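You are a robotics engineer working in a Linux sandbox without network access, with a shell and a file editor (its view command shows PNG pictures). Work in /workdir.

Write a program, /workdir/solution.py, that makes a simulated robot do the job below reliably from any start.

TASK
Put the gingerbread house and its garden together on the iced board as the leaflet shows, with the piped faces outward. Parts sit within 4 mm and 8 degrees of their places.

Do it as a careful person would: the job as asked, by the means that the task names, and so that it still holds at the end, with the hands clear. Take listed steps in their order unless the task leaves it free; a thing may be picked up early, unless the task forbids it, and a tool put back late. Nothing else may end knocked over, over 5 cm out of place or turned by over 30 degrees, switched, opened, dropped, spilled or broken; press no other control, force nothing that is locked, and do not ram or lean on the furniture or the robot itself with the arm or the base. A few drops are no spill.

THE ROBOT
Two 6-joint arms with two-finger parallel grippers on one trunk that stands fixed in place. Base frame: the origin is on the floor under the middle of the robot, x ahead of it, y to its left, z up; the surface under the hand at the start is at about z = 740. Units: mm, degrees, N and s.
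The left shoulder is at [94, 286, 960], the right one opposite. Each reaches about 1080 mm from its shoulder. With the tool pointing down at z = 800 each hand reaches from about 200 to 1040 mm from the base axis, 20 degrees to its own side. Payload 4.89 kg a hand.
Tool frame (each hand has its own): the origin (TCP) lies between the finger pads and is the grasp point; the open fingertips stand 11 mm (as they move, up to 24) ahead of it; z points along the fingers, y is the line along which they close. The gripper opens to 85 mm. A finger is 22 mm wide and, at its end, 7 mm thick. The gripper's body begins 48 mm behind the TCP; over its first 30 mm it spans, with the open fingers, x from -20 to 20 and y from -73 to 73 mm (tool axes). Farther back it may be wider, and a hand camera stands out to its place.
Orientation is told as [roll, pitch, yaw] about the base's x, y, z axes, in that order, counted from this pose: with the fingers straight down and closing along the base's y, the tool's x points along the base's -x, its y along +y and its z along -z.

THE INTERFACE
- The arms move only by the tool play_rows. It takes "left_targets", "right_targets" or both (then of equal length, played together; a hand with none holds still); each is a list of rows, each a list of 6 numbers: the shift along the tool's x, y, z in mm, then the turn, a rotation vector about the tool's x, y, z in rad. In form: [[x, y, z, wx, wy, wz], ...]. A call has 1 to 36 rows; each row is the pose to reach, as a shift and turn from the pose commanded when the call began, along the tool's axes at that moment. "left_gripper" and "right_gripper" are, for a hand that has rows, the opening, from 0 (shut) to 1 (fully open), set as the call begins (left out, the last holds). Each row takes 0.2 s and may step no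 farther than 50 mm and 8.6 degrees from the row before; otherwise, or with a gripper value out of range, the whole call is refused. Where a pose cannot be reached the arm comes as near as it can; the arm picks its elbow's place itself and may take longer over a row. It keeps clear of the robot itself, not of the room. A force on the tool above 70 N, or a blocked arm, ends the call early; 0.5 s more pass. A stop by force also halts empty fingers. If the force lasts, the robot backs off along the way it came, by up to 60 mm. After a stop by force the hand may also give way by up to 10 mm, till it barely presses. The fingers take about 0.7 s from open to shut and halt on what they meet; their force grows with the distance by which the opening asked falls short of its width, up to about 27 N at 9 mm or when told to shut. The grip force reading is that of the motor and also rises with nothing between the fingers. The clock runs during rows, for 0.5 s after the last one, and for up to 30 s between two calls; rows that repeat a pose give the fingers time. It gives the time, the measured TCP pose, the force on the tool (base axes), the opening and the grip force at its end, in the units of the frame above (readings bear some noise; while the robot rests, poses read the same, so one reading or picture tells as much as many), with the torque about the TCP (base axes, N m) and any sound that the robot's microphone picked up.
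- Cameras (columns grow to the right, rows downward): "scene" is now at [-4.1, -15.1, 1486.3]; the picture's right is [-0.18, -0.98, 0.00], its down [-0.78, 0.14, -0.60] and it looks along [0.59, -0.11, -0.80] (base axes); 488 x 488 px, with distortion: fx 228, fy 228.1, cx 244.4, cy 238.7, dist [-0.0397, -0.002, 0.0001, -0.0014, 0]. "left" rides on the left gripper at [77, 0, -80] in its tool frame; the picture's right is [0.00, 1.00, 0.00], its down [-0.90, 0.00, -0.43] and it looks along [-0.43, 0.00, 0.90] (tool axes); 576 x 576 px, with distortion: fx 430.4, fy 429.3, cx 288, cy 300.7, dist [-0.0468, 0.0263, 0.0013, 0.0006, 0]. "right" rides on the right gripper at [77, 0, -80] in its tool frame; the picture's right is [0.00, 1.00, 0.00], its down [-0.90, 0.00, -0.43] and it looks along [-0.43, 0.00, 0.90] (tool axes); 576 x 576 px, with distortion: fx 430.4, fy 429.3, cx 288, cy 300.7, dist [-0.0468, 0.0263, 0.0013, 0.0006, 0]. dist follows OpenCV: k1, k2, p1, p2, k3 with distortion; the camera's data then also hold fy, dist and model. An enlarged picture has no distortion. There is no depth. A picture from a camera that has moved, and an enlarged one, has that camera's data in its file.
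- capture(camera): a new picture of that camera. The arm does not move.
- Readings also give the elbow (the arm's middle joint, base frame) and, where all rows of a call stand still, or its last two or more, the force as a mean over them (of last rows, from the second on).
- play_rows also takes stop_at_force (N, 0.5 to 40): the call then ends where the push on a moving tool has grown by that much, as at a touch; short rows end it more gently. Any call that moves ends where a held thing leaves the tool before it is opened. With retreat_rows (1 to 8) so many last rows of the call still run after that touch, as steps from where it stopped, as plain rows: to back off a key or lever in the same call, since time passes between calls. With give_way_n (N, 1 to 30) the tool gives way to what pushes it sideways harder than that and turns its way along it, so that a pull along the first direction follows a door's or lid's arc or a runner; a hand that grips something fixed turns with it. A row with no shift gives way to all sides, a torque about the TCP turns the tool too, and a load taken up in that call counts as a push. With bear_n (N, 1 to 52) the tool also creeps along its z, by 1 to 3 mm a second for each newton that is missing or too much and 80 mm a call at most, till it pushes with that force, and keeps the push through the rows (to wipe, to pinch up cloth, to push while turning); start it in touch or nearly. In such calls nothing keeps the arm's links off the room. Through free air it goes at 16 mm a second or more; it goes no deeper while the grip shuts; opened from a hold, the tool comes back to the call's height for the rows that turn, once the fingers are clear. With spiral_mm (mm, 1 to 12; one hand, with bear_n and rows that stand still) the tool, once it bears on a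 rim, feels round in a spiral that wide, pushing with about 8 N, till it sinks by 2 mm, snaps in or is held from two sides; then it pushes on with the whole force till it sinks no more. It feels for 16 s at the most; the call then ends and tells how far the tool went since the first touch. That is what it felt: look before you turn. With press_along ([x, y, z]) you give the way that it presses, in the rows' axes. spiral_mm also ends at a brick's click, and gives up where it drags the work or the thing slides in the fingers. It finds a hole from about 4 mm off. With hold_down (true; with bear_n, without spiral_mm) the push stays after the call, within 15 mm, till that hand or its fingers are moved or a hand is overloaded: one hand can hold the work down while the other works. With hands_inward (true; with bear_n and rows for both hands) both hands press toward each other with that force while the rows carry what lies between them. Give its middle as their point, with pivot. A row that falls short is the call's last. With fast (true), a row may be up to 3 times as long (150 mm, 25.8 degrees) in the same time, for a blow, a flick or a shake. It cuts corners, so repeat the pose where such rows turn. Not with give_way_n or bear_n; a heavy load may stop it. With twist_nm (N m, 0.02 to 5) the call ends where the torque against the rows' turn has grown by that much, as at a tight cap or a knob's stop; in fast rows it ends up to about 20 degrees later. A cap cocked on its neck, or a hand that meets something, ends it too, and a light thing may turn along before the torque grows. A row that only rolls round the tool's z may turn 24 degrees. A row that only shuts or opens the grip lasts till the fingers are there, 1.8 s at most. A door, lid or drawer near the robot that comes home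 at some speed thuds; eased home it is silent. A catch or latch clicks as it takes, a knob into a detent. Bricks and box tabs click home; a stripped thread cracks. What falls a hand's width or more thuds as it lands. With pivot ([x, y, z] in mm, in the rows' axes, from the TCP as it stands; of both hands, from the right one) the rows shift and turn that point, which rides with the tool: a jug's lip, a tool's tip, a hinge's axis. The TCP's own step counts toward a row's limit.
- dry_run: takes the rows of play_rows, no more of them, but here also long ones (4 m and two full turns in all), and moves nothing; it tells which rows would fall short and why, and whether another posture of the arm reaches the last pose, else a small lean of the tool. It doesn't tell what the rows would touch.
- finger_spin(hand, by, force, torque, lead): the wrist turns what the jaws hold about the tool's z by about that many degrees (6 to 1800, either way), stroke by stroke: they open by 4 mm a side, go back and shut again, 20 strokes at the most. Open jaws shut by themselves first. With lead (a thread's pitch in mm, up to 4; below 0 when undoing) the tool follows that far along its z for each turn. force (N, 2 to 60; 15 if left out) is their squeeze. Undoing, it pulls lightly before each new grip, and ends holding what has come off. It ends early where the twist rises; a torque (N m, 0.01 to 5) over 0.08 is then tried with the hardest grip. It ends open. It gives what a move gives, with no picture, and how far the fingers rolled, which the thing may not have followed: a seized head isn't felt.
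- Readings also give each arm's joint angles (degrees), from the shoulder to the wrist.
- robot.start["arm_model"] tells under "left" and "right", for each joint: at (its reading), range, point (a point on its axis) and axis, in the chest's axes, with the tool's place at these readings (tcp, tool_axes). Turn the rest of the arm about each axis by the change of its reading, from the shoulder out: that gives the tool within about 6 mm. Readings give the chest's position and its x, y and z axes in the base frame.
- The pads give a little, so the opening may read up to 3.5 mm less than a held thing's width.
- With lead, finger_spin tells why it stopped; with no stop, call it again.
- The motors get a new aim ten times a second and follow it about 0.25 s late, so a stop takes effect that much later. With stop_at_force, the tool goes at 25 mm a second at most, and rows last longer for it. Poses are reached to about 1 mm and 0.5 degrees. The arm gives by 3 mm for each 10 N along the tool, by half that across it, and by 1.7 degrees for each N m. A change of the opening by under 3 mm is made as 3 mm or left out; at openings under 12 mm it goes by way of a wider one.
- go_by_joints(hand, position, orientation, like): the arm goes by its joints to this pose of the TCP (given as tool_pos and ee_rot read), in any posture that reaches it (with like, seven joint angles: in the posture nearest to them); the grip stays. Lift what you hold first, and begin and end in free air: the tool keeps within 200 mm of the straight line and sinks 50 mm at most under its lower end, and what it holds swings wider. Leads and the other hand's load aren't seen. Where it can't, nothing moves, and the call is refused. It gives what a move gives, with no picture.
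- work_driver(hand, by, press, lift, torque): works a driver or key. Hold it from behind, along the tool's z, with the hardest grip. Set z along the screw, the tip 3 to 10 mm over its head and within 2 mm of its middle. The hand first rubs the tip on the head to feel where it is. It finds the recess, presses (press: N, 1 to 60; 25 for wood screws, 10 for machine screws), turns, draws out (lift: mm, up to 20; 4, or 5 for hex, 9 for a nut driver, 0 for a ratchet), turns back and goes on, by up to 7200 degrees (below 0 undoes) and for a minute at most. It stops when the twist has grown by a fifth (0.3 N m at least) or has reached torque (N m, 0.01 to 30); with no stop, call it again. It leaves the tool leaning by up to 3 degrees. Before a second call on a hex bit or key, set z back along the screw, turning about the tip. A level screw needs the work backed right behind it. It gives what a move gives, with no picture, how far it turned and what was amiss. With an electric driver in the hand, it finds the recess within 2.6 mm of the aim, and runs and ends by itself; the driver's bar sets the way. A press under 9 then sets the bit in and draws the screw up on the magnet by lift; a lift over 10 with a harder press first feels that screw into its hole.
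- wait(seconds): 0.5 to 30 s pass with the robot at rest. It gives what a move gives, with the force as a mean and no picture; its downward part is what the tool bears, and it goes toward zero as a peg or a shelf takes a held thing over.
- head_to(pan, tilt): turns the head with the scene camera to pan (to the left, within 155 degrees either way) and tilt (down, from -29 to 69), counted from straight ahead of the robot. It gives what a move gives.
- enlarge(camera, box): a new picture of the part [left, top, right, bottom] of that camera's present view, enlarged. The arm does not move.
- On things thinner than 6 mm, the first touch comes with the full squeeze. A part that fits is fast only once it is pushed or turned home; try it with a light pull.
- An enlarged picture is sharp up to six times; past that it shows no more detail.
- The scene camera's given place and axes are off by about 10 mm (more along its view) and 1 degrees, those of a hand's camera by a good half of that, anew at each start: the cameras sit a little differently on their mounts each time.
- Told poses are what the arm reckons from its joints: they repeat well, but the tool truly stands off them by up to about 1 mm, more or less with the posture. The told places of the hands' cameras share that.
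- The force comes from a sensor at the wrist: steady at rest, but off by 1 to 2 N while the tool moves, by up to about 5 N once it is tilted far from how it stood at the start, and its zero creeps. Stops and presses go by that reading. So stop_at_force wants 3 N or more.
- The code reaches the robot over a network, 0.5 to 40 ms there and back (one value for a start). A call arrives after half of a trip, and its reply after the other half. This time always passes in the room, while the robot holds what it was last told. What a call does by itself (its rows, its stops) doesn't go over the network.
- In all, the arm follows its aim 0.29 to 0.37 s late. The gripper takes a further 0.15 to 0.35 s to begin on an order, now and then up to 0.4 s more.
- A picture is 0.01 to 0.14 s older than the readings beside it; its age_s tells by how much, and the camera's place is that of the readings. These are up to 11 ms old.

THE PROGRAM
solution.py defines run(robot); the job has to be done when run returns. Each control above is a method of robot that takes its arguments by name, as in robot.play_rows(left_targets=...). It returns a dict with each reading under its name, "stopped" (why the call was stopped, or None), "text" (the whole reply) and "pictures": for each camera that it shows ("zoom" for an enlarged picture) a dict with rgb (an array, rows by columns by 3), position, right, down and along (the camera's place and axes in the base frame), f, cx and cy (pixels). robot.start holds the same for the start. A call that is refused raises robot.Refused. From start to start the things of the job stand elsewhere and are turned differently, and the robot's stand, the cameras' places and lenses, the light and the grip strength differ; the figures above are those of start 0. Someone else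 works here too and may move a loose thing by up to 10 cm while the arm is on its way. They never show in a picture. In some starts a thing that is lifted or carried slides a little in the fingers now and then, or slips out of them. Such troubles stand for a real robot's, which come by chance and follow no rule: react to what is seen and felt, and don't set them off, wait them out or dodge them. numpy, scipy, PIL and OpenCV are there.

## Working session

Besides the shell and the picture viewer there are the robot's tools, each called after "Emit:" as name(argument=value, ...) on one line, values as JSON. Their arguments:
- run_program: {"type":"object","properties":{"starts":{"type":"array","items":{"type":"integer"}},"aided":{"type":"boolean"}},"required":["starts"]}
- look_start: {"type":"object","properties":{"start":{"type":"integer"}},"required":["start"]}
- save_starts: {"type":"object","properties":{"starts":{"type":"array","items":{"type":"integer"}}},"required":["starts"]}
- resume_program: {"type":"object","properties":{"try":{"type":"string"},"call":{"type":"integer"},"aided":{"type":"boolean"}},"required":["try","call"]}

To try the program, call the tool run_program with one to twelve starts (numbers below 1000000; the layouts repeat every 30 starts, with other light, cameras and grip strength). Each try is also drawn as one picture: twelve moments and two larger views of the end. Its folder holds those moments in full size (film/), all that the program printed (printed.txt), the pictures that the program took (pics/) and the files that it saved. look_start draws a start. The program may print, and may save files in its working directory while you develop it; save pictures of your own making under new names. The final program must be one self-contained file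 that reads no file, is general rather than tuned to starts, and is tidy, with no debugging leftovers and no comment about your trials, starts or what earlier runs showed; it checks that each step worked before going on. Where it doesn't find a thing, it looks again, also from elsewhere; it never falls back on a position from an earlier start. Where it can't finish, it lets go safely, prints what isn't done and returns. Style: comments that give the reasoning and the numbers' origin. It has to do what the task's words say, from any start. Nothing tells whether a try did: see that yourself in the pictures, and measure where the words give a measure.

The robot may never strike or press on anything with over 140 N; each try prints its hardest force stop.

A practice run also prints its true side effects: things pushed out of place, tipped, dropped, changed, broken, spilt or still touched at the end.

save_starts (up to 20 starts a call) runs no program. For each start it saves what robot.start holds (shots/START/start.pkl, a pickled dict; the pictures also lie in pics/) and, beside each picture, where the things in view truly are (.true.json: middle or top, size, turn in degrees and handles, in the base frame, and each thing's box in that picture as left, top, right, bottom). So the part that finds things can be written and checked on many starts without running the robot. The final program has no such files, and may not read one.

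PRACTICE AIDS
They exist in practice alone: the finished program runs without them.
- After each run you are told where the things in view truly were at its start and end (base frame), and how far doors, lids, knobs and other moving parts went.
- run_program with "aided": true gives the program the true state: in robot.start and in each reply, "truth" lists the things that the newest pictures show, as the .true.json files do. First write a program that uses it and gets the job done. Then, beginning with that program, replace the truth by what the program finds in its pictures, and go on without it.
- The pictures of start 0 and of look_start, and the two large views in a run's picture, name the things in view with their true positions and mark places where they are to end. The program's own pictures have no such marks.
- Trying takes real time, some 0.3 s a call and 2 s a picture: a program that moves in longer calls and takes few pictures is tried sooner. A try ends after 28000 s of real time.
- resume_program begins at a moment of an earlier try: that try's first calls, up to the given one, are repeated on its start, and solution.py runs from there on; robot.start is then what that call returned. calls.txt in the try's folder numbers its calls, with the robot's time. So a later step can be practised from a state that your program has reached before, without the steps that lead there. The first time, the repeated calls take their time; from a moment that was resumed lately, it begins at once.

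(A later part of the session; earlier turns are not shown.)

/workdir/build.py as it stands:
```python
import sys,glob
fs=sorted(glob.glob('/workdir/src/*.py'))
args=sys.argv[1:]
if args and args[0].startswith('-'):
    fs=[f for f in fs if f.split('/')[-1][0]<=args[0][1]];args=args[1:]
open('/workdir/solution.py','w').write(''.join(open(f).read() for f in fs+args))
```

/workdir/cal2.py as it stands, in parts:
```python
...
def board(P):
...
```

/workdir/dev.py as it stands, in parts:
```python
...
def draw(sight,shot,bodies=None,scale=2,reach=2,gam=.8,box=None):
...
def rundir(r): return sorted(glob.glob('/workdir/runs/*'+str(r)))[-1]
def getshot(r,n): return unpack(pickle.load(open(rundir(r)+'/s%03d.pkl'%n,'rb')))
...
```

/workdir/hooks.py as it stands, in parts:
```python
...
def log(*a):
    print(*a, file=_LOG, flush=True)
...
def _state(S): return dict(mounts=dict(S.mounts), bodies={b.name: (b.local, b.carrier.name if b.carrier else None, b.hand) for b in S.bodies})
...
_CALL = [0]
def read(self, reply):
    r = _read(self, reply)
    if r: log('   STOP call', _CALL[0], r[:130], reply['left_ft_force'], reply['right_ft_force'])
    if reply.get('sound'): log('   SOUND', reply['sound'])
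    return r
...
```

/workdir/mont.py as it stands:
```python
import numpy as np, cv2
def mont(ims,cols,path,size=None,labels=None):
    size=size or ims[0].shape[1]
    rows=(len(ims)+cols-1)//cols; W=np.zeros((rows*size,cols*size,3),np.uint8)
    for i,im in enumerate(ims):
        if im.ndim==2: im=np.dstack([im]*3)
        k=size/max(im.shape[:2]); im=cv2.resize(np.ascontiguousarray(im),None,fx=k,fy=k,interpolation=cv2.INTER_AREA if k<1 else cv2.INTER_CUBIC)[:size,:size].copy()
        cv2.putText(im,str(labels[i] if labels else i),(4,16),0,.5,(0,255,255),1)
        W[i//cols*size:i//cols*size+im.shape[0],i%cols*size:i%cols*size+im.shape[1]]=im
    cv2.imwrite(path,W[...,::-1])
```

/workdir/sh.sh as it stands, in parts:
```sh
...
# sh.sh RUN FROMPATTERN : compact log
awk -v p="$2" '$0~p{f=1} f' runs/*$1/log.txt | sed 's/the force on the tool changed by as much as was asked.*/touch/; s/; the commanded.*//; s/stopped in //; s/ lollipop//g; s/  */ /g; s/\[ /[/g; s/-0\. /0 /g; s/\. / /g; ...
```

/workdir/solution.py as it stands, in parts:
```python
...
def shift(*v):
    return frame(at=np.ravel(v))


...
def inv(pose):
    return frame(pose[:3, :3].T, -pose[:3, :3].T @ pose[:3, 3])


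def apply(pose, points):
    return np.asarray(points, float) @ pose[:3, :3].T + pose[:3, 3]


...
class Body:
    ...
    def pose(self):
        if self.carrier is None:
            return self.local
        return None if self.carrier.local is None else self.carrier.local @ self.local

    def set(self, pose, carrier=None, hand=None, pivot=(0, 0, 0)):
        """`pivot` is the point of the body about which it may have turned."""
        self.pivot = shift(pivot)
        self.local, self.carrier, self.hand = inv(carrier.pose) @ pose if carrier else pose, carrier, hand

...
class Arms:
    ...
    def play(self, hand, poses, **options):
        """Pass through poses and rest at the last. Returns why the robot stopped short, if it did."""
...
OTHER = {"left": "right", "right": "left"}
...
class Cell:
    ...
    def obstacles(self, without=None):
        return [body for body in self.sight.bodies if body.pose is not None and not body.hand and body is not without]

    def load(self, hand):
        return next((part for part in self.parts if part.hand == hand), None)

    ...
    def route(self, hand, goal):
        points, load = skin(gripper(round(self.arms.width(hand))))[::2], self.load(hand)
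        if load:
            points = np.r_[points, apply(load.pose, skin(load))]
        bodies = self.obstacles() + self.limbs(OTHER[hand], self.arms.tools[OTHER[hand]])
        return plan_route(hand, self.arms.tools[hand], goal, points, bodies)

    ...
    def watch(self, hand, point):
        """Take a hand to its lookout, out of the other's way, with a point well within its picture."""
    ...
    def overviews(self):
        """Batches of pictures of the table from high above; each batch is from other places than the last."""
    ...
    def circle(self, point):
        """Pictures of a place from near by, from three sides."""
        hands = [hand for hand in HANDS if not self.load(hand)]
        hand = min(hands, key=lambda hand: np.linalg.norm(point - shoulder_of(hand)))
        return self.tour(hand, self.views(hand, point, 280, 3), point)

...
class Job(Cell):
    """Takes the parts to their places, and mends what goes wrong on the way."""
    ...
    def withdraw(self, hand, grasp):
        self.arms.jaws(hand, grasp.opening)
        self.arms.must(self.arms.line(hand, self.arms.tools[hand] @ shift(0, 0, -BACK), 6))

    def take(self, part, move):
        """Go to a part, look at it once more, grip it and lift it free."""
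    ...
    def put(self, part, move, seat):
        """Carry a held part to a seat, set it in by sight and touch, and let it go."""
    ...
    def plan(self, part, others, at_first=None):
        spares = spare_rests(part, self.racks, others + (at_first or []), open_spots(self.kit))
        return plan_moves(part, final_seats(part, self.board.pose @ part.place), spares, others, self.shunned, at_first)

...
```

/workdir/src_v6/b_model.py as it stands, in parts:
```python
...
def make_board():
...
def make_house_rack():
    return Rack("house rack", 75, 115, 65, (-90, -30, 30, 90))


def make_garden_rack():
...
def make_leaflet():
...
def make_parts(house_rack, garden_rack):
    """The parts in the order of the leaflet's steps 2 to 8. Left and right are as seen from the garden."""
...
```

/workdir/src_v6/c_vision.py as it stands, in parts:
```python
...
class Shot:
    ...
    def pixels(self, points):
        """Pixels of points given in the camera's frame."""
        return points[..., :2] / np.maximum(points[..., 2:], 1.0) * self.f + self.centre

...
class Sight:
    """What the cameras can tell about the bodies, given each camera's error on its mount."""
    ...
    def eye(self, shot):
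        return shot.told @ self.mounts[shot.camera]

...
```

```bash
cd /workdir && grep -H -i -E "STOP.*(left the|leaves|no longer|slip)" runs/0[2-4]*/log.txt | sed 's/log.txt: *//; s/stopped in//' | cut -c6-170 | head -30; ls runs/041_start37 | grep -v -E "^[sf][0-9]+.pkl" ; grep -n -B2 -A3 -i "left the" runs/041_start37/calls.txt | head -20
```

```text
022_start1/STOP call 541  row 3 (right hand): the held thing left the tool; the commanded pose is now the measured one [1.7, -0.6, -0.7] [1.5, -0.3, -1.4]
022_start28/STOP call 126  row 6 (right hand): the held thing left the tool; the commanded pose is now the measured one [0.6, -1.6, 0.6] [-2.8, 2.0, 2.1]
022_start28/MISHAP call 126 the arm stopped:  row 6 (right hand): the held thing left the tool; the commanded pose is now the measured one
022_start28/STOP call 543  row 10 (right hand): the held thing left the tool; the commanded pose is now the measured one [-0.2, -1.1, -0.7] [0.3, 2.3, 1.7]
022_start28/MISHAP call 543 the arm stopped:  row 10 (right hand): the held thing left the tool; the commanded pose is now the measured one
022_start4/STOP call 414  row 5 (right hand): the held thing left the tool; the commanded pose is now the measured one [-0.1, -0.4, -0.8] [-1.5, -0.1, 8.8]
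022_start4/ row 5 (right hand): the held thing left the tool; the commanded pose is now the measured one
022_start5/STOP call 368  row 3 (left hand): the held thing left the tool; the commanded pose is now the measured one [-0.2, -0.2, 1.3] [-1.2, -0.1, -0.1]
023_start17/STOP call 576  row 3 (left hand): the held thing left the tool; the commanded pose is now the measured one [-1.2, 1.4, -0.5] [-1.2, 0.8, 0.7]
023_start17/STOP call 603  row 3 (left hand): the held thing left the tool; the commanded pose is now the measured one [-0.7, 0.6, -1.2] [-1.0, 0.6, 1.0]
023_start17/STOP call 630  row 3 (left hand): the held thing left the tool; the commanded pose is now the measured one [-1.1, 0.9, -0.6] [-1.1, 0.9, 1.3]
023_start17/STOP call 658  row 3 (left hand): the held thing left the tool; the commanded pose is now the measured one [-0.8, 0.9, -0.1] [-1.1, 0.8, 1.0]
023_start17/STOP call 683  row 3 (left hand): the held thing left the tool; the commanded pose is now the measured one [-0.8, 0.9, -0.7] [-1.4, 0.5, 1.7]
023_start18/STOP call 61  row 15 (right hand): the held thing left the tool; the commanded pose is now the measured one [0.7, 1.4, -0.9] [-0.2, -0.6, 0.4]
023_start18/MISHAP call 61 the arm stopped:  row 15 (right hand): the held thing left the tool; the commanded pose is now the measured one
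033_start1/STOP call 277  row 9 (right hand): the held thing left the tool; the commanded pose is now the measured one [1.1, -0.9, -1.6] [-0.1, 0.2, -0.7]
033_start1/MISHAP call 277 the arm stopped:  row 9 (right hand): the held thing left the tool; the commanded pose is now the measured one
033_start17/STOP call 477  row 3 (left hand): the held thing left the tool; the commanded pose is now the measured one [0.5, -0.5, -0.3] [-1.7, 1.1, 0.8]
033_start2/STOP call 560  row 3 (right hand): the held thing left the tool; the commanded pose is now the measured one [-0.3, 0.3, 0.1] [0.1, 0.4, 0.5]
033_start2/STOP call 606  row 3 (right hand): the held thing left the tool; the commanded pose is now the measured one [-0.2, 0.3, 1.1] [-0.3, 1.0, 0.6]
033_start3/STOP call 458  row 13 (left hand): the held thing left the tool; the commanded pose is now the measured one [0.4, -1.2, 1.1] [-1.0, 1.0, 1.3]
033_start3/MISHAP call 458 the arm stopped:  row 13 (left hand): the held thing left the tool; the commanded pose is now the measured one
033_start3/STOP call 647  row 3 (left hand): the held thing left the tool; the commanded pose is now the measured one [0.6, 1.7, -0.3] [-0.8, 0.5, 1.5]
033_start3/STOP call 649  row 3 (left hand): the held thing left the tool; the commanded pose is now the measured one [0.5, 1.9, -0.5] [-0.8, 0.4, 1.5]
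033_start3/STOP call 651  row 3 (left hand): the held thing left the tool; the commanded pose is now the measured one [0.3, 1.7, -0.4] [-0.8, 0.7, 1.3]
033_start4/STOP call 605  row 3 (right hand): the held thing left the tool; the commanded pose is now the measured one [-0.1, -0.4, -0.3] [-0.1, 0.1, 0.7]
041_start37/STOP call 455  row 5 (left hand): the held thing left the tool; the commanded pose is now the measured one [1.9, 2.5, -1.0] [-0.3, -0.3, -0.6]
041_start37/MISHAP call 455 the arm stopped:  row 5 (left hand): the held thing left the tool; the commanded pose is now the measured one
041_start55/STOP call 471  row 8 (left hand): the held thing left the tool; the commanded pose is now the measured one [-0.5, -1.4, -2.1] [-1.3, 0.6, -0.3]
041_start55/MISHAP call 471 the arm stopped:  row 8 (left hand): the held thing left the tool; the commanded pose is now the measured one
calls.txt
film
film.png
log.txt
pics
printed.txt
solution.py
```

```bash
cd /workdir && for r in 041_start37 041_start55 033_start1 023_start18; do echo == $r; grep -B6 -A3 -m1 -E "MISHAP" runs/$r/log.txt | cut -c1-150 | grep -v fit; done; head -c 600 runs/041_start37/calls.txt; cat exp4.py
```

```text
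== 041_start37
take call 440 fence ('left', 'last', 'tilt 30/30')
   jaws 4.5 -> 5.6, 31.2 N
   width 5.6 force 31.4
put call 453 fence ('left', 'last', 'tilt 30/30') seat
   STOP call 455 stopped in row 5 (left hand): the held thing left the tool; the commanded pose is now the measured one [1.9, 2.5, -1.0] [-0.3, -0.3, 
MISHAP call 455 the arm stopped: stopped in row 5 (left hand): the held thing left the tool; the commanded pose is now the measured one
search call 458 fence 
== 041_start55
take call 455 fence ('left', 'last', 'tilt 30/30')
   jaws 4.5 -> 6.0, 26.3 N
   width 6.0 force 26.2
put call 470 fence ('left', 'last', 'tilt 30/30') seat
   STOP call 471 stopped in row 8 (left hand): the held thing left the tool; the commanded pose is now the measured one [-0.5, -1.4, -2.1] [-1.3, 0.6,
MISHAP call 471 the arm stopped: stopped in row 8 (left hand): the held thing left the tool; the commanded pose is now the measured one
search call 474 fence 
== 033_start1
take call 262 left roof ('right', 'last', 'tilt 0/25')
   jaws 4.4 -> 6.0, 25.3 N
   width 6.0 force 26.0
put call 276 left roof ('right', 'last', 'tilt 0/25')
   STOP call 277 stopped in row 9 (right hand): the held thing left the tool; the commanded pose is now the measured one [1.1, -0.9, -1.6] [-0.1, 0.2,
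MISHAP call 277 the arm stopped: stopped in row 9 (right hand): the held thing left the tool; the commanded pose is now the measured one
search call 280 left roof 
== 023_start18
take call 48 right wall ('right', 'last', 'tilt 0/0')
   jaws 0 -> 5.2, 37.2 N
   width 5.2 force 37.2
put call 60 right wall ('right', 'last', 'tilt 0/0')
   STOP call 61 stopped in row 15 (right hand): the held thing left the tool; the commanded pose is now the measured one [0.7, 1.4, -0.9] [-0.2, -0.6,
MISHAP call 61 the arm stopped: stopped in row 15 (right hand): the held thing left the tool; the commanded pose is now the measured one
search call 64 right wall
1 1.9 s play_rows
2 3.6 s play_rows
3 6.9 s play_rows
4 10.0 s play_rows
5 10.0 s capture
6 12.6 s play_rows
7 12.6 s capture
8 15.1 s play_rows
9 15.1 s capture
10 18.8 s play_rows
11 18.9 s capture
12 21.4 s play_rows
13 21.4 s capture
14 23.9 s play_rows
15 23.9 s capture
16 35.1 s play_rows
17 35.2 s capture
18 40.7 s play_rows
19 43.9 s play_rows
20 44.0 s capture
21 47.9 s play_rows
22 47.9 s capture
23 53.5 s play_rows
24 56.7 s play_rows
25 56.7 s capture
26 62.2 s play_rows
27 65.9 s play_rows
28 65.9 s capture
29 71.5 s play_rows
30 73.5 s play_rows
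31 77.8 s play_rows
32 77.8 s capt
def restore(robot, r):
    for c in('left','right','scene'): robot.start['pictures'][c]=robot.capture(camera=c)['pictures'][c]
    job=Job(robot)
    f=pickle.load(open(r,'rb'))['after'];B={b.name:b for b in job.sight.bodies};job.sight.mounts=dict(f['mounts']);job.sight.doubts={}
    for k,(l,c,h) in f['bodies'].items(): B[k].local,B[k].carrier,B[k].hand=l,B.get(c),h
    return job
```

```bash
cd /workdir && cat > exp8.py <<'E'


# ---- drop experiment: pictures of fallen parts
def drops(self):
    seed = int(abs(self.board.pose[0, 3]) * 1000); rng = np.random.default_rng(seed); P = self.parts; gone = []
    picks = [P[rng.choice([7, 8, 9, 9])], *([P[6]] if rng.random() < .6 else []), P[rng.choice([4, 5])], P[rng.choice([0, 1, 2, 3])]]
    for j, part in enumerate(picks):
        if any(np.linalg.norm((g - apply(part.pose, part.middle))[:2]) < 75 for g in gone): continue
        moves = self.plan(part, self.obstacles(part))[1]
        if not moves: continue
        move = moves[0]; hand = move.hand
        try:
            self.watch(OTHER[hand], part.pose[:3, 3]); self.take(part, move); self.watch(OTHER[hand], move.put.pose[:3, 3])
            poses = self.route(hand, shift(move.put.way[-1]) @ move.put.pose @ inv(part.pose)); k = min(int(rng.integers(3, 12)), len(poses) - 3)
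            self.arms.play(hand, poses[:k]); self.arms.play(hand, poses[k:k + 3], **{hand + '_gripper': (move.grasp.width + 7) / 85})
            part.set(self.arms.tools[hand] @ part.pose); self.withdraw(hand, move.grasp); at = self.arms.tools[hand][:3, 3]; part.set(None)
            log('DROP', part.name, 'row', k, 'call', _CALL[0], at)
            shots = next(self.overviews()); call = _CALL[0]
            name = {'wall': 'gingerbread wall', 'roof': 'gingerbread roof', 'fence': 'gingerbread fence', 'tree': part.name + ' biscuit'}.get(part.kind, part.name)
            T = [t for s in shots for t in pickle.load(open('s%03d.pkl' % s.n, 'rb'))['truth'] or [] if t['name'] == name
                 and not any(np.linalg.norm(apply(q.pose, q.middle) - t['centre']) < 12 for q in P if q.pose is not None and q.kind == part.kind)]
            near = self.circle(np.array(T[0]['centre'])) if T and T[0]['centre'][2] > 700 else []
            if T: gone.append(np.array(T[0]['centre']))
            log('   TRUE', T[:1])
            pickle.dump(dict(part=part.name, far=[s.n for s in shots], near=[s.n for s in near], state=_state(self.sight), truth=T[:1], at=at, call=call), open('drop%d.pkl' % j, 'wb'))
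        except Mishap:
            return
Job.clear_lollipops = lambda self: None
Job.build = drops
E
python3 build.py hooks.py exp8.py && python3 -c "import ast;ast.parse(open('solution.py').read())"
```

```text
(no output)
```

Emit:
run_program(starts=[0,1,2,3,4,5,7,8,9,10,12,13], aided=true)

```text
start 0: the program ran to its end; ended at 458 s after 230 calls; force stops 0; side effects: none; picture: runs/042_start0/film.png
truly, at the start (base frame, mm): iced cake board middle [709.0, -69.0, 755.0], turned 101.0 degrees; gingerbread wall middle [814.0, -331.0, 785.0], turned 114.0 degrees; door gable middle [704.0, -379.0, 812.0], turned 114.0 degrees; gingerbread roof middle [659.0, 254.0, 797.0], turned 91.0 degrees; gingerbread wall middle [759.0, -355.0, 785.0], turned 114.0 degrees; window gable middle [649.0, -403.0, 812.0], turned 114.0 degrees; gingerbread roof middle [599.0, 253.0, 797.0], turned 91.0 degrees; tall tree biscuit middle [721.0, 185.0, 794.0], turned 91.0 degrees; short tree biscuit middle [718.0, 325.0, 780.0], turned 91.0 degrees; red lollipop middle [533.0, 270.0, 748.0], turned 9.0 degrees; yellow lollipop middle [899.0, 149.0, 748.0], turned -58.0 degrees; candy stick middle [834.0, 257.0, 765.0], turned 91.0 degrees; leaflet middle [392.0, -126.0, 873.0], turned 94.0 degrees; biscuit rack middle [732.0, -367.0, 751.0], turned 114.0 degrees; biscuit rack middle [719.0, 255.0, 752.0], turned 91.0 degrees
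truly, at the end (base frame, mm): iced cake board middle [709.0, -69.0, 755.0], turned 101.0 degrees; gingerbread wall middle [793.0, -223.0, 757.0], turned 157.0 degrees; door gable middle [704.0, -379.0, 812.0], turned 114.0 degrees; gingerbread roof middle [659.0, 254.0, 797.0], turned 91.0 degrees; gingerbread wall middle [759.0, -355.0, 785.0], turned 114.0 degrees; window gable middle [649.0, -403.0, 812.0], turned 114.0 degrees; gingerbread roof middle [801.0, 79.0, 755.0], turned 101.0 degrees; tall tree biscuit middle [772.0, 159.0, 753.0], turned 98.0 degrees; short tree biscuit middle [718.0, 325.0, 780.0], turned 91.0 degrees; gingerbread fence middle [719.0, 255.0, 768.0], turned 91.0 degrees; red lollipop middle [533.0, 270.0, 748.0], turned 9.0 degrees; yellow lollipop middle [899.0, 149.0, 748.0], turned -58.0 degrees; candy stick middle [801.0, 247.0, 755.0], turned 83.0 degrees
Not in place: right wall, left wall, door gable, window gable, right roof, left roof, candy stick, tall tree, short tree, fence, red lollipop, yellow lollipop.

start 1: the program ran to its end; ended at 487 s after 230 calls; force stops 0; side effects: none; picture: runs/042_start1/film.png
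truly, at the start (base frame, mm): iced cake board middle [815.0, -231.0, 755.0], turned 78.0 degrees; gingerbread wall middle [859.0, -512.0, 785.0], turned 80.0 degrees; door gable middle [741.0, -491.0, 812.0], turned 80.0 degrees; gingerbread roof middle [677.0, 94.0, 797.0], turned 89.0 degrees; gingerbread wall middle [800.0, -501.0, 785.0], turned 80.0 degrees; window gable middle [682.0, -480.0, 812.0], turned 80.0 degrees; gingerbread roof middle [617.0, 95.0, 797.0], turned 89.0 degrees; tall tree biscuit middle [736.0, 23.0, 794.0], turned 89.0 degrees; short tree biscuit middle [738.0, 163.0, 780.0], turned 89.0 degrees; gingerbread fence middle [737.0, 93.0, 768.0], turned 89.0 degrees; red lollipop middle [646.0, -10.0, 754.0], turned -129.0 degrees; yellow lollipop middle [798.0, -61.0, 748.0], turned 178.0 degrees; candy stick middle [852.0, 91.0, 765.0], turned 89.0 degrees; leaflet middle [454.0, -248.0, 873.0], turned 85.0 degrees; biscuit rack middle [770.0, -496.0, 751.0], turned 80.0 degrees; biscuit rack middle [737.0, 93.0, 752.0], turned 89.0 degrees
truly, at the end (base frame, mm): iced cake board middle [815.0, -231.0, 755.0], turned 78.0 degrees; gingerbread wall middle [859.0, -512.0, 785.0], turned 80.0 degrees; door gable middle [728.0, -488.0, 812.0], turned 80.0 degrees; gingerbread roof middle [677.0, 94.0, 797.0], turned 89.0 degrees; gingerbread wall middle [811.0, -262.0, 769.0], turned -70.0 degrees; window gable middle [682.0, -480.0, 812.0], turned 80.0 degrees; gingerbread roof middle [651.0, -198.0, 752.0], turned 34.0 degrees; tall tree biscuit middle [736.0, 23.0, 794.0], turned 89.0 degrees; short tree biscuit middle [738.0, 163.0, 780.0], turned 89.0 degrees; gingerbread fence middle [742.0, -28.0, 743.0], turned 179.0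 degrees; red lollipop middle [646.0, -10.0, 754.0], turned -129.0 degrees; yellow lollipop middle [798.0, -61.0, 748.0], turned 178.0 degrees; candy stick middle [885.0, -38.0, 751.0], turned 117.0 degrees
Not in place: right wall, left wall, door gable, window gable, right roof, left roof, candy stick, tall tree, short tree, fence, red lollipop, yellow lollipop.

start 2: the program ran to its end; ended at 413 s after 191 calls; force stops 0; side effects: none; picture: runs/042_start2/film.png
truly, at the start (base frame, mm): iced cake board middle [858.0, -97.0, 755.0], turned -2.0 degrees; gingerbread wall middle [859.0, -391.0, 785.0], turned 61.0 degrees; door gable middle [754.0, -332.0, 812.0], turned 61.0 degrees; gingerbread roof middle [742.0, 169.0, 797.0], turned 79.0 degrees; gingerbread wall middle [806.0, -361.0, 785.0], turned 61.0 degrees; window gable middle [702.0, -302.0, 812.0], turned 61.0 degrees; gingerbread roof middle [683.0, 180.0, 797.0], turned 79.0 degrees; tall tree biscuit middle [788.0, 89.0, 794.0], turned 79.0 degrees; short tree biscuit middle [815.0, 226.0, 780.0], turned 79.0 degrees; gingerbread fence middle [801.0, 157.0, 768.0], turned 79.0 degrees; red lollipop middle [985.0, 156.0, 748.0], turned 68.0 degrees; yellow lollipop middle [831.0, 70.0, 758.0], turned -70.0 degrees; candy stick middle [914.0, 136.0, 765.0], turned 79.0 degrees; leaflet middle [514.0, -134.0, 873.0], turned 91.0 degrees; biscuit rack middle [780.0, -346.0, 751.0], turned 61.0 degrees; biscuit rack middle [801.0, 157.0, 752.0], turned 79.0 degrees
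truly, at the end (base frame, mm): iced cake board middle [858.0, -97.0, 755.0], turned -2.0 degrees; gingerbread wall middle [859.0, -390.0, 785.0], turned 61.0 degrees; door gable middle [743.0, -325.0, 812.0], turned 61.0 degrees; gingerbread roof middle [742.0, 169.0, 797.0], turned 79.0 degrees; gingerbread wall middle [745.0, -446.0, 757.0], turned 49.0 degrees; window gable middle [702.0, -302.0, 812.0], turned 61.0 degrees; gingerbread roof middle [554.0, 163.0, 743.0], turned 63.0 degrees; tall tree biscuit middle [788.0, 89.0, 794.0], turned 79.0 degrees; short tree biscuit middle [815.0, 226.0, 780.0], turned 79.0 degrees; gingerbread fence middle [764.0, 145.0, 760.0], turned 79.0 degrees; red lollipop middle [985.0, 156.0, 748.0], turned 68.0 degrees; yellow lollipop middle [831.0, 70.0, 758.0], turned -70.0 degrees; candy stick middle [914.0, 136.0, 765.0], turned 79.0 degrees
Not in place: right wall, left wall, door gable, window gable, right roof, left roof, candy stick, tall tree, short tree, fence, red lollipop, yellow lollipop.

start 3: the program ran to its end; ended at 468 s after 229 calls; force stops 0; side effects: none; picture: runs/042_start3/film.png
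truly, at the start (base frame, mm): iced cake board middle [743.0, -91.0, 755.0], turned 93.0 degrees; gingerbread wall middle [865.0, -356.0, 785.0], turned 91.0 degrees; door gable middle [745.0, -359.0, 812.0], turned 91.0 degrees; gingerbread roof middle [688.0, 198.0, 797.0], turned 89.0 degrees; gingerbread wall middle [805.0, -357.0, 785.0], turned 91.0 degrees; window gable middle [685.0, -360.0, 812.0], turned 91.0 degrees; gingerbread roof middle [628.0, 200.0, 797.0], turned 89.0 degrees; tall tree biscuit middle [746.0, 127.0, 794.0], turned 89.0 degrees; short tree biscuit middle [750.0, 267.0, 780.0], turned 89.0 degrees; gingerbread fence middle [748.0, 197.0, 768.0], turned 89.0 degrees; red lollipop middle [751.0, 355.0, 748.0], turned -123.0 degrees; yellow lollipop middle [591.0, 212.0, 748.0], turned -27.0 degrees; candy stick middle [863.0, 194.0, 765.0], turned 89.0 degrees; leaflet middle [425.0, -20.0, 873.0], turned 95.0 degrees; biscuit rack middle [748.0, 197.0, 752.0], turned 89.0 degrees
truly, at the end (base frame, mm): iced cake board middle [743.0, -91.0, 755.0], turned 93.0 degrees; gingerbread wall middle [865.0, -356.0, 785.0], turned 91.0 degrees; door gable middle [732.0, -359.0, 812.0], turned 91.0 degrees; gingerbread roof middle [688.0, 198.0, 797.0], turned 89.0 degrees; gingerbread wall middle [765.0, -375.0, 777.0], turned 91.0 degrees; window gable middle [685.0, -360.0, 812.0], turned 91.0 degrees; gingerbread roof middle [575.0, -5.0, 743.0], turned -88.0 degrees; tall tree biscuit middle [776.0, -165.0, 800.0], turned 91.0 degrees; short tree biscuit middle [749.0, 267.0, 780.0], turned 89.0 degrees; gingerbread fence middle [748.0, 197.0, 768.0], turned 89.0 degrees; red lollipop middle [751.0, 355.0, 748.0], turned -123.0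 degrees; yellow lollipop middle [591.0, 212.0, 748.0], turned -27.0 degrees; candy stick middle [824.0, 150.0, 755.0], turned 49.0 degrees
Not in place: right wall, left wall, door gable, window gable, right roof, left roof, candy stick, tall tree, short tree, fence, red lollipop, yellow lollipop.

start 4: the program ran to its end; ended at 486 s after 228 calls; force stops 0; side effects: none; picture: runs/042_start4/film.png
truly, at the start (base frame, mm): iced cake board middle [822.0, -251.0, 755.0], turned -82.0 degrees; gingerbread wall middle [818.0, -488.0, 785.0], turned 98.0 degrees; door gable middle [700.0, -506.0, 812.0], turned 98.0 degrees; gingerbread roof middle [731.0, 22.0, 797.0], turned 99.0 degrees; gingerbread wall middle [759.0, -497.0, 785.0], turned 98.0 degrees; window gable middle [640.0, -515.0, 812.0], turned 98.0 degrees; gingerbread roof middle [671.0, 13.0, 797.0], turned 99.0 degrees; tall tree biscuit middle [800.0, -38.0, 794.0], turned 99.0 degrees; short tree biscuit middle [780.0, 100.0, 780.0], turned 99.0 degrees; gingerbread fence middle [790.0, 31.0, 768.0], turned 99.0 degrees; red lollipop middle [856.0, 64.0, 758.0], turned -11.0 degrees; yellow lollipop middle [618.0, -128.0, 748.0], turned 65.0 degrees; candy stick middle [904.0, 48.0, 765.0], turned 99.0 degrees; leaflet middle [460.0, -375.0, 873.0], turned 84.0 degrees; biscuit rack middle [729.0, -501.0, 751.0], turned 98.0 degrees; biscuit rack middle [790.0, 31.0, 752.0], turned 99.0 degrees
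truly, at the end (base frame, mm): iced cake board middle [822.0, -251.0, 755.0], turned -82.0 degrees; gingerbread wall middle [818.0, -488.0, 785.0], turned 98.0 degrees; door gable middle [723.0, -372.0, 760.0], turned 134.0 degrees; gingerbread roof middle [730.0, 22.0, 797.0], turned 98.0 degrees; gingerbread wall middle [766.0, -497.0, 785.0], turned 98.0 degrees; window gable middle [640.0, -515.0, 812.0], turned 98.0 degrees; gingerbread roof middle [685.0, -126.0, 763.0], turned -103.0 degrees; tall tree biscuit middle [800.0, -38.0, 794.0], turned 99.0 degrees; short tree biscuit middle [780.0, 100.0, 780.0], turned 99.0 degrees; gingerbread fence middle [761.0, -11.0, 760.0], turned 99.0 degrees; red lollipop middle [857.0, 64.0, 758.0], turned -11.0 degrees; yellow lollipop middle [621.0, -119.0, 748.0], turned 49.0 degrees; candy stick middle [851.0, -102.0, 760.0], turned 82.0 degrees
Not in place: right wall, left wall, door gable, window gable, right roof, left roof, candy stick, tall tree, short tree, fence, red lollipop, yellow lollipop.

start 5: the program ran to its end; ended at 482 s after 228 calls; force stops 0; side effects: none; picture: runs/042_start5/film.png
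truly, at the start (base frame, mm): iced cake board middle [685.0, -300.0, 755.0], turned -90.0 degrees; gingerbread wall middle [783.0, -563.0, 785.0], turned 84.0 degrees; door gable middle [664.0, -550.0, 812.0], turned 84.0 degrees; gingerbread roof middle [671.0, -24.0, 797.0], turned 101.0 degrees; gingerbread wall middle [724.0, -556.0, 785.0], turned 84.0 degrees; window gable middle [604.0, -544.0, 812.0], turned 84.0 degrees; gingerbread roof middle [612.0, -36.0, 797.0], turned 101.0 degrees; tall tree biscuit middle [743.0, -82.0, 794.0], turned 101.0 degrees; short tree biscuit middle [717.0, 56.0, 780.0], turned 101.0 degrees; gingerbread fence middle [730.0, -13.0, 768.0], turned 101.0 degrees; red lollipop middle [696.0, 163.0, 748.0], turned -89.0 degrees; yellow lollipop middle [773.0, 115.0, 752.0], turned -157.0 degrees; candy stick middle [843.0, 9.0, 765.0], turned 101.0 degrees; leaflet middle [412.0, -233.0, 873.0], turned 96.0 degrees; biscuit rack middle [730.0, -13.0, 752.0], turned 101.0 degrees
truly, at the end (base frame, mm): iced cake board middle [685.0, -300.0, 755.0], turned -90.0 degrees; gingerbread wall middle [783.0, -563.0, 785.0], turned 84.0 degrees; door gable middle [615.0, -341.0, 773.0], turned -14.0 degrees; gingerbread roof middle [671.0, -24.0, 797.0], turned 101.0 degrees; gingerbread wall middle [724.0, -556.0, 785.0], turned 84.0 degrees; window gable middle [592.0, -543.0, 812.0], turned 84.0 degrees; gingerbread roof middle [585.0, -194.0, 763.0], turned -26.0 degrees; tall tree biscuit middle [743.0, -82.0, 794.0], turned 101.0 degrees; short tree biscuit middle [716.0, 56.0, 780.0], turned 101.0 degrees; gingerbread fence middle [740.0, -14.0, 765.0], turned -151.0 degrees; red lollipop middle [696.0, 163.0, 748.0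], turned -89.0 degrees; yellow lollipop middle [772.0, 114.0, 752.0], turned -157.0 degrees; candy stick middle [815.0, -6.0, 755.0], turned 99.0 degrees
Not in place: right wall, left wall, door gable, window gable, right roof, left roof, candy stick, tall tree, short tree, fence, red lollipop, yellow lollipop.

start 7: the program ran to its end; ended at 327 s after 144 calls; force stops 0; side effects: none; picture: runs/042_start7/film.png
truly, at the start (base frame, mm): iced cake board middle [760.0, -107.0, 755.0], turned -176.0 degrees; gingerbread wall middle [887.0, -328.0, 785.0], turned 103.0 degrees; door gable middle [770.0, -355.0, 812.0], turned 103.0 degrees; gingerbread roof middle [726.0, 267.0, 797.0], turned 78.0 degrees; gingerbread wall middle [829.0, -342.0, 785.0], turned 103.0 degrees; window gable middle [712.0, -369.0, 812.0], turned 103.0 degrees; gingerbread roof middle [667.0, 279.0, 797.0], turned 78.0 degrees; tall tree biscuit middle [770.0, 186.0, 794.0], turned 78.0 degrees; short tree biscuit middle [799.0, 323.0, 780.0], turned 78.0 degrees; gingerbread fence middle [785.0, 254.0, 768.0], turned 78.0 degrees; red lollipop middle [818.0, 148.0, 753.0], turned -10.0 degrees; yellow lollipop middle [931.0, 83.0, 748.0], turned -162.0 degrees; candy stick middle [897.0, 231.0, 765.0], turned 78.0 degrees; leaflet middle [446.0, -88.0, 873.0], turned 93.0 degrees; biscuit rack middle [785.0, 254.0, 752.0], turned 78.0 degrees; biscuit rack middle [800.0, -348.0, 751.0], turned 103.0 degrees
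truly, at the end (base frame, mm): iced cake board middle [760.0, -107.0, 755.0], turned -176.0 degrees; gingerbread wall middle [887.0, -328.0, 785.0], turned 103.0 degrees; door gable middle [700.0, -248.0, 816.0], turned 120.0 degrees; gingerbread roof middle [726.0, 267.0, 797.0], turned 78.0 degrees; gingerbread wall middle [829.0, -342.0, 785.0], turned 103.0 degrees; window gable middle [712.0, -369.0, 812.0], turned 103.0 degrees; gingerbread roof middle [667.0, 279.0, 797.0], turned 78.0 degrees; tall tree biscuit middle [770.0, 186.0, 794.0], turned 78.0 degrees; short tree biscuit middle [799.0, 323.0, 780.0], turned 78.0 degrees; gingerbread fence middle [771.0, 267.0, 762.0], turned 78.0 degrees; red lollipop middle [818.0, 148.0, 753.0], turned -11.0 degrees; yellow lollipop middle [931.0, 83.0, 748.0], turned -162.0 degrees; candy stick middle [897.0, 231.0, 765.0], turned 78.0 degrees
Not in place: right wall, left wall, door gable, window gable, right roof, left roof, candy stick, tall tree, short tree, fence, red lollipop, yellow lollipop.

start 8: the program ran to its end; ended at 493 s after 233 calls; force stops 0; side effects: none; picture: runs/042_start8/film.png
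truly, at the start (base frame, mm): iced cake board middle [765.0, -197.0, 755.0], turned 85.0 degrees; gingerbread wall middle [851.0, -486.0, 785.0], turned 111.0 degrees; door gable middle [739.0, -528.0, 812.0], turned 111.0 degrees; gingerbread roof middle [718.0, 71.0, 797.0], turned 88.0 degrees; gingerbread wall middle [795.0, -507.0, 785.0], turned 111.0 degrees; window gable middle [683.0, -550.0, 812.0], turned 111.0 degrees; gingerbread roof middle [658.0, 73.0, 797.0], turned 88.0 degrees; tall tree biscuit middle [776.0, 0.0, 794.0], turned 88.0 degrees; short tree biscuit middle [780.0, 140.0, 780.0], turned 88.0 degrees; gingerbread fence middle [778.0, 70.0, 768.0], turned 88.0 degrees; red lollipop middle [908.0, -147.0, 748.0], turned 175.0 degrees; yellow lollipop middle [936.0, -64.0, 748.0], turned -76.0 degrees; candy stick middle [893.0, 66.0, 765.0], turned 88.0 degrees; leaflet middle [499.0, -261.0, 873.0], turned 87.0 degrees; biscuit rack middle [778.0, 70.0, 752.0], turned 88.0 degrees; biscuit rack middle [767.0, -518.0, 751.0], turned 111.0 degrees
truly, at the end (base frame, mm): iced cake board middle [765.0, -197.0, 755.0], turned 85.0 degrees; gingerbread wall middle [863.0, -450.0, 762.0], turned -176.0 degrees; door gable middle [739.0, -528.0, 812.0], turned 111.0 degrees; gingerbread roof middle [718.0, 71.0, 797.0], turned 88.0 degrees; gingerbread wall middle [789.0, -510.0, 785.0], turned 111.0 degrees; window gable middle [683.0, -550.0, 812.0], turned 111.0 degrees; gingerbread roof middle [602.0, -57.0, 778.0], turned 90.0 degrees; tall tree biscuit middle [776.0, 0.0, 794.0], turned 88.0 degrees; short tree biscuit middle [780.0, 140.0, 780.0], turned 88.0 degrees; gingerbread fence middle [824.0, -213.0, 765.0], turned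 -95.0 degrees; red lollipop middle [908.0, -147.0, 748.0], turned 175.0 degrees; yellow lollipop middle [936.0, -64.0, 748.0], turned -76.0 degrees; candy stick middle [795.0, 61.0, 755.0], turned 89.0 degrees
Not in place: right wall, left wall, door gable, window gable, right roof, left roof, candy stick, tall tree, short tree, fence, red lollipop, yellow lollipop.

start 9: the program ran to its end; ended at 477 s after 233 calls; force stops 0; side effects: none; picture: runs/042_start9/film.png
truly, at the start (base frame, mm): iced cake board middle [834.0, -166.0, 755.0], turned -162.0 degrees; gingerbread wall middle [865.0, -428.0, 785.0], turned 96.0 degrees; door gable middle [746.0, -441.0, 812.0], turned 96.0 degrees; gingerbread roof middle [774.0, 131.0, 797.0], turned 82.0 degrees; gingerbread wall middle [806.0, -435.0, 785.0], turned 96.0 degrees; window gable middle [686.0, -447.0, 812.0], turned 96.0 degrees; gingerbread roof middle [715.0, 139.0, 797.0], turned 82.0 degrees; tall tree biscuit middle [823.0, 53.0, 794.0], turned 82.0 degrees; short tree biscuit middle [843.0, 191.0, 780.0], turned 82.0 degrees; gingerbread fence middle [833.0, 122.0, 768.0], turned 82.0 degrees; red lollipop middle [781.0, 238.0, 754.0], turned -46.0 degrees; yellow lollipop middle [739.0, 91.0, 758.0], turned -11.0 degrees; candy stick middle [947.0, 105.0, 765.0], turned 82.0 degrees; leaflet middle [498.0, -186.0, 873.0], turned 79.0 degrees; biscuit rack middle [833.0, 122.0, 752.0], turned 82.0 degrees
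truly, at the end (base frame, mm): iced cake board middle [834.0, -166.0, 755.0], turned -162.0 degrees; gingerbread wall middle [727.0, -277.0, 757.0], turned -23.0 degrees; door gable middle [746.0, -441.0, 812.0], turned 96.0 degrees; gingerbread roof middle [774.0, 131.0, 797.0], turned 82.0 degrees; gingerbread wall middle [799.0, -435.0, 785.0], turned 96.0 degrees; window gable middle [686.0, -447.0, 812.0], turned 96.0 degrees; gingerbread roof middle [698.0, 51.0, 764.0], turned 83.0 degrees; tall tree biscuit middle [823.0, 53.0, 794.0], turned 82.0 degrees; short tree biscuit middle [843.0, 191.0, 780.0], turned 82.0 degrees; gingerbread fence middle [825.0, -45.0, 757.0], turned 126.0 degrees; red lollipop middle [781.0, 238.0, 754.0], turned -46.0 degrees; yellow lollipop middle [739.0, 91.0, 758.0], turned -11.0 degrees; candy stick middle [931.0, 114.0, 755.0], turned 77.0 degrees
Not in place: right wall, left wall, door gable, window gable, right roof, left roof, candy stick, tall tree, short tree, fence, red lollipop, yellow lollipop.

start 10: the program ran to its end; ended at 486 s after 234 calls; force stops 0; side effects: none; picture: runs/042_start10/film.png
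truly, at the start (base frame, mm): iced cake board middle [755.0, 112.0, 755.0], turned -129.0 degrees; gingerbread wall middle [893.0, 430.0, 785.0], turned -157.0 degrees; door gable middle [940.0, 319.0, 812.0], turned -157.0 degrees; gingerbread roof middle [576.0, -156.0, 797.0], turned -135.0 degrees; gingerbread wall middle [916.0, 374.0, 785.0], turned -157.0 degrees; window gable middle [963.0, 264.0, 812.0], turned -157.0 degrees; gingerbread roof middle [618.0, -198.0, 797.0], turned -135.0 degrees; tall tree biscuit middle [583.0, -64.0, 794.0], turned -135.0 degrees; short tree biscuit middle [484.0, -163.0, 780.0], turned -135.0 degrees; gingerbread fence middle [533.0, -113.0, 768.0], turned -135.0 degrees; red lollipop middle [631.0, -238.0, 752.0], turned 75.0 degrees; yellow lollipop middle [509.0, 126.0, 748.0], turned 144.0 degrees; candy stick middle [452.0, -32.0, 765.0], turned -135.0 degrees; biscuit rack middle [533.0, -113.0, 752.0], turned -135.0 degrees
truly, at the end (base frame, mm): iced cake board middle [755.0, 112.0, 755.0], turned -129.0 degrees; gingerbread wall middle [893.0, 430.0, 785.0], turned -157.0 degrees; door gable middle [935.0, 332.0, 812.0], turned -157.0 degrees; gingerbread roof middle [595.0, -74.0, 790.0], turned -137.0 degrees; gingerbread wall middle [916.0, 375.0, 785.0], turned -157.0 degrees; window gable middle [893.0, 248.0, 765.0], turned -138.0 degrees; gingerbread roof middle [618.0, -198.0, 797.0], turned -135.0 degrees; tall tree biscuit middle [578.0, -54.0, 794.0], turned -135.0 degrees; short tree biscuit middle [484.0, -163.0, 780.0], turned -135.0 degrees; gingerbread fence middle [555.0, 53.0, 743.0], turned -18.0 degrees; red lollipop middle [631.0, -238.0, 752.0], turned 76.0 degrees; yellow lollipop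 middle [509.0, 126.0, 748.0], turned 144.0 degrees; candy stick middle [591.0, 7.0, 745.0], turned -27.0 degrees
Not in place: right wall, left wall, door gable, window gable, right roof, left roof, candy stick, tall tree, short tree, fence, red lollipop, yellow lollipop.

start 12: the program ran to its end; ended at 389 s after 185 calls; force stops 0; side effects: none; picture: runs/042_start12/film.png
truly, at the start (base frame, mm): iced cake board middle [775.0, -83.0, 755.0], turned 92.0 degrees; gingerbread wall middle [821.0, -353.0, 785.0], turned 102.0 degrees; door gable middle [704.0, -378.0, 812.0], turned 102.0 degrees; gingerbread roof middle [679.0, 240.0, 797.0], turned 88.0 degrees; gingerbread wall middle [763.0, -366.0, 785.0], turned 102.0 degrees; window gable middle [645.0, -390.0, 812.0], turned 102.0 degrees; gingerbread roof middle [619.0, 242.0, 797.0], turned 88.0 degrees; tall tree biscuit middle [736.0, 168.0, 794.0], turned 88.0 degrees; short tree biscuit middle [742.0, 308.0, 780.0], turned 88.0 degrees; gingerbread fence middle [739.0, 238.0, 768.0], turned 88.0 degrees; red lollipop middle [635.0, 135.0, 754.0], turned 112.0 degrees; yellow lollipop middle [803.0, 344.0, 752.0], turned -120.0 degrees; candy stick middle [854.0, 233.0, 765.0], turned 88.0 degrees; leaflet middle [474.0, -189.0, 873.0], turned 84.0 degrees; biscuit rack middle [733.0, -372.0, 751.0], turned 102.0 degrees; biscuit rack middle [739.0, 238.0, 752.0], turned 88.0 degrees
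truly, at the end (base frame, mm): iced cake board middle [775.0, -83.0, 755.0], turned 92.0 degrees; gingerbread wall middle [756.0, -179.0, 791.0], turned 144.0 degrees; door gable middle [704.0, -378.0, 812.0], turned 102.0 degrees; gingerbread roof middle [679.0, 240.0, 797.0], turned 88.0 degrees; gingerbread wall middle [763.0, -366.0, 785.0], turned 102.0 degrees; window gable middle [645.0, -390.0, 812.0], turned 102.0 degrees; gingerbread roof middle [621.0, -40.0, 758.0], turned 90.0 degrees; tall tree biscuit middle [736.0, 163.0, 794.0], turned 90.0 degrees; short tree biscuit middle [742.0, 308.0, 780.0], turned 88.0 degrees; gingerbread fence middle [747.0, 235.0, 765.0], turned -23.0 degrees; red lollipop middle [635.0, 135.0, 754.0], turned 112.0 degrees; yellow lollipop middle [803.0, 344.0, 752.0], turned -120.0 degrees; candy stick middle [854.0, 233.0, 765.0], turned 88.0 degrees
Not in place: right wall, left wall, door gable, window gable, right roof, left roof, candy stick, tall tree, short tree, fence, red lollipop, yellow lollipop.

start 13: the program ran to its end; ended at 433 s after 205 calls; force stops 0; side effects: none; picture: runs/042_start13/film.png
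truly, at the start (base frame, mm): iced cake board middle [798.0, -238.0, 755.0], turned -4.0 degrees; gingerbread wall middle [951.0, -515.0, 785.0], turned 77.0 degrees; door gable middle [834.0, -489.0, 812.0], turned 77.0 degrees; gingerbread roof middle [788.0, 43.0, 797.0], turned 96.0 degrees; gingerbread wall middle [893.0, -502.0, 785.0], turned 77.0 degrees; window gable middle [776.0, -475.0, 812.0], turned 77.0 degrees; gingerbread roof middle [729.0, 37.0, 797.0], turned 96.0 degrees; tall tree biscuit middle [855.0, -20.0, 794.0], turned 96.0 degrees; short tree biscuit middle [841.0, 119.0, 780.0], turned 96.0 degrees; red lollipop middle [993.0, -161.0, 748.0], turned -151.0 degrees; yellow lollipop middle [818.0, 192.0, 748.0], turned -93.0 degrees; candy stick middle [962.0, 61.0, 765.0], turned 96.0 degrees; leaflet middle [502.0, -264.0, 873.0], turned 90.0 degrees; biscuit rack middle [848.0, 49.0, 752.0], turned 96.0 degrees
truly, at the end (base frame, mm): iced cake board middle [798.0, -238.0, 755.0], turned -4.0 degrees; gingerbread wall middle [950.0, -267.0, 752.0], turned -93.0 degrees; door gable middle [834.0, -489.0, 812.0], turned 77.0 degrees; gingerbread roof middle [882.0, -112.0, 761.0], turned 77.0 degrees; gingerbread wall middle [893.0, -502.0, 785.0], turned 77.0 degrees; window gable middle [776.0, -475.0, 812.0], turned 77.0 degrees; gingerbread roof middle [729.0, 37.0, 797.0], turned 96.0 degrees; tall tree biscuit middle [860.0, 13.0, 787.0], turned 112.0 degrees; short tree biscuit middle [783.0, -108.0, 749.0], turned -62.0 degrees; gingerbread fence middle [848.0, 51.0, 768.0], turned 96.0 degrees; red lollipop middle [993.0, -161.0, 748.0], turned -151.0 degrees; yellow lollipop middle [818.0, 192.0, 748.0], turned -93.0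 degrees; candy stick middle [962.0, 61.0, 765.0], turned 96.0 degrees
Not in place: right wall, left wall, door gable, window gable, right roof, left roof, candy stick, tall tree, short tree, fence, red lollipop, yellow lollipop.
```

```bash
cd /workdir && export OMP_NUM_THREADS=1 OPENBLAS_NUM_THREADS=1 && cat > drops.py <<'E'
from dev import *
def alldrops(pat='042*'):
    return [(d.split('/')[1],int(f[-5])) for d in sorted(glob.glob('runs/'+pat),key=lambda d:int(d.split('start')[1])) for f in sorted(glob.glob(d+'/drop?.pkl'))]
def getdrop(r,j):
    f=pickle.load(open(rundir(r)+'/drop%d.pkl'%j,'rb'))
    K=[make_board(),make_house_rack(),make_garden_rack(),make_leaflet()];S=Sight(K+make_parts(*K[1:3]));B={b.name:b for b in S.bodies}
    S.mounts=dict(f['state']['mounts']);S.doubts={}
    for k,(l,c,h) in f['state']['bodies'].items(): B[k].local,B[k].carrier,B[k].hand=l,B.get(c),h
    return S,B,B[f['part']],[getshot(r,i) for i in f['far']],[getshot(r,i) for i in f['near']],f
def crop(S,k,c,rad,size,bodies=()):
    p=apply(inv(S.eye(k)),c);px=k.pixels(p);r=min(rad*k.f/p[2],287);px=px.clip(r,576-r);box=np.r_[px-r,px+r].astype(int);box[3]=box[1]+box[2]-box[0]
    return draw(S,k,list(bodies),size/(box[2]-box[0]),box=box)
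if __name__=='__main__':
    ims=[];lab=[]
    for r,j in alldrops():
        S,B,p,far,near,f=getdrop(r,j)
        if not near: print(r,j,'none');continue
        t=f['truth'][0];k=min(near,key=lambda k:abs(S.eye(k)[2,2]+.75))
        ims.append(crop(S,k,t['centre'],45+p.radius,240));lab.append('%s.%d %s t%d'%(r[9:],j,p.kind,t['tilt']))
    mont(ims,7,'pics/a.png',240,lab)
E
python3 drops.py
```

```text
(no output)
```

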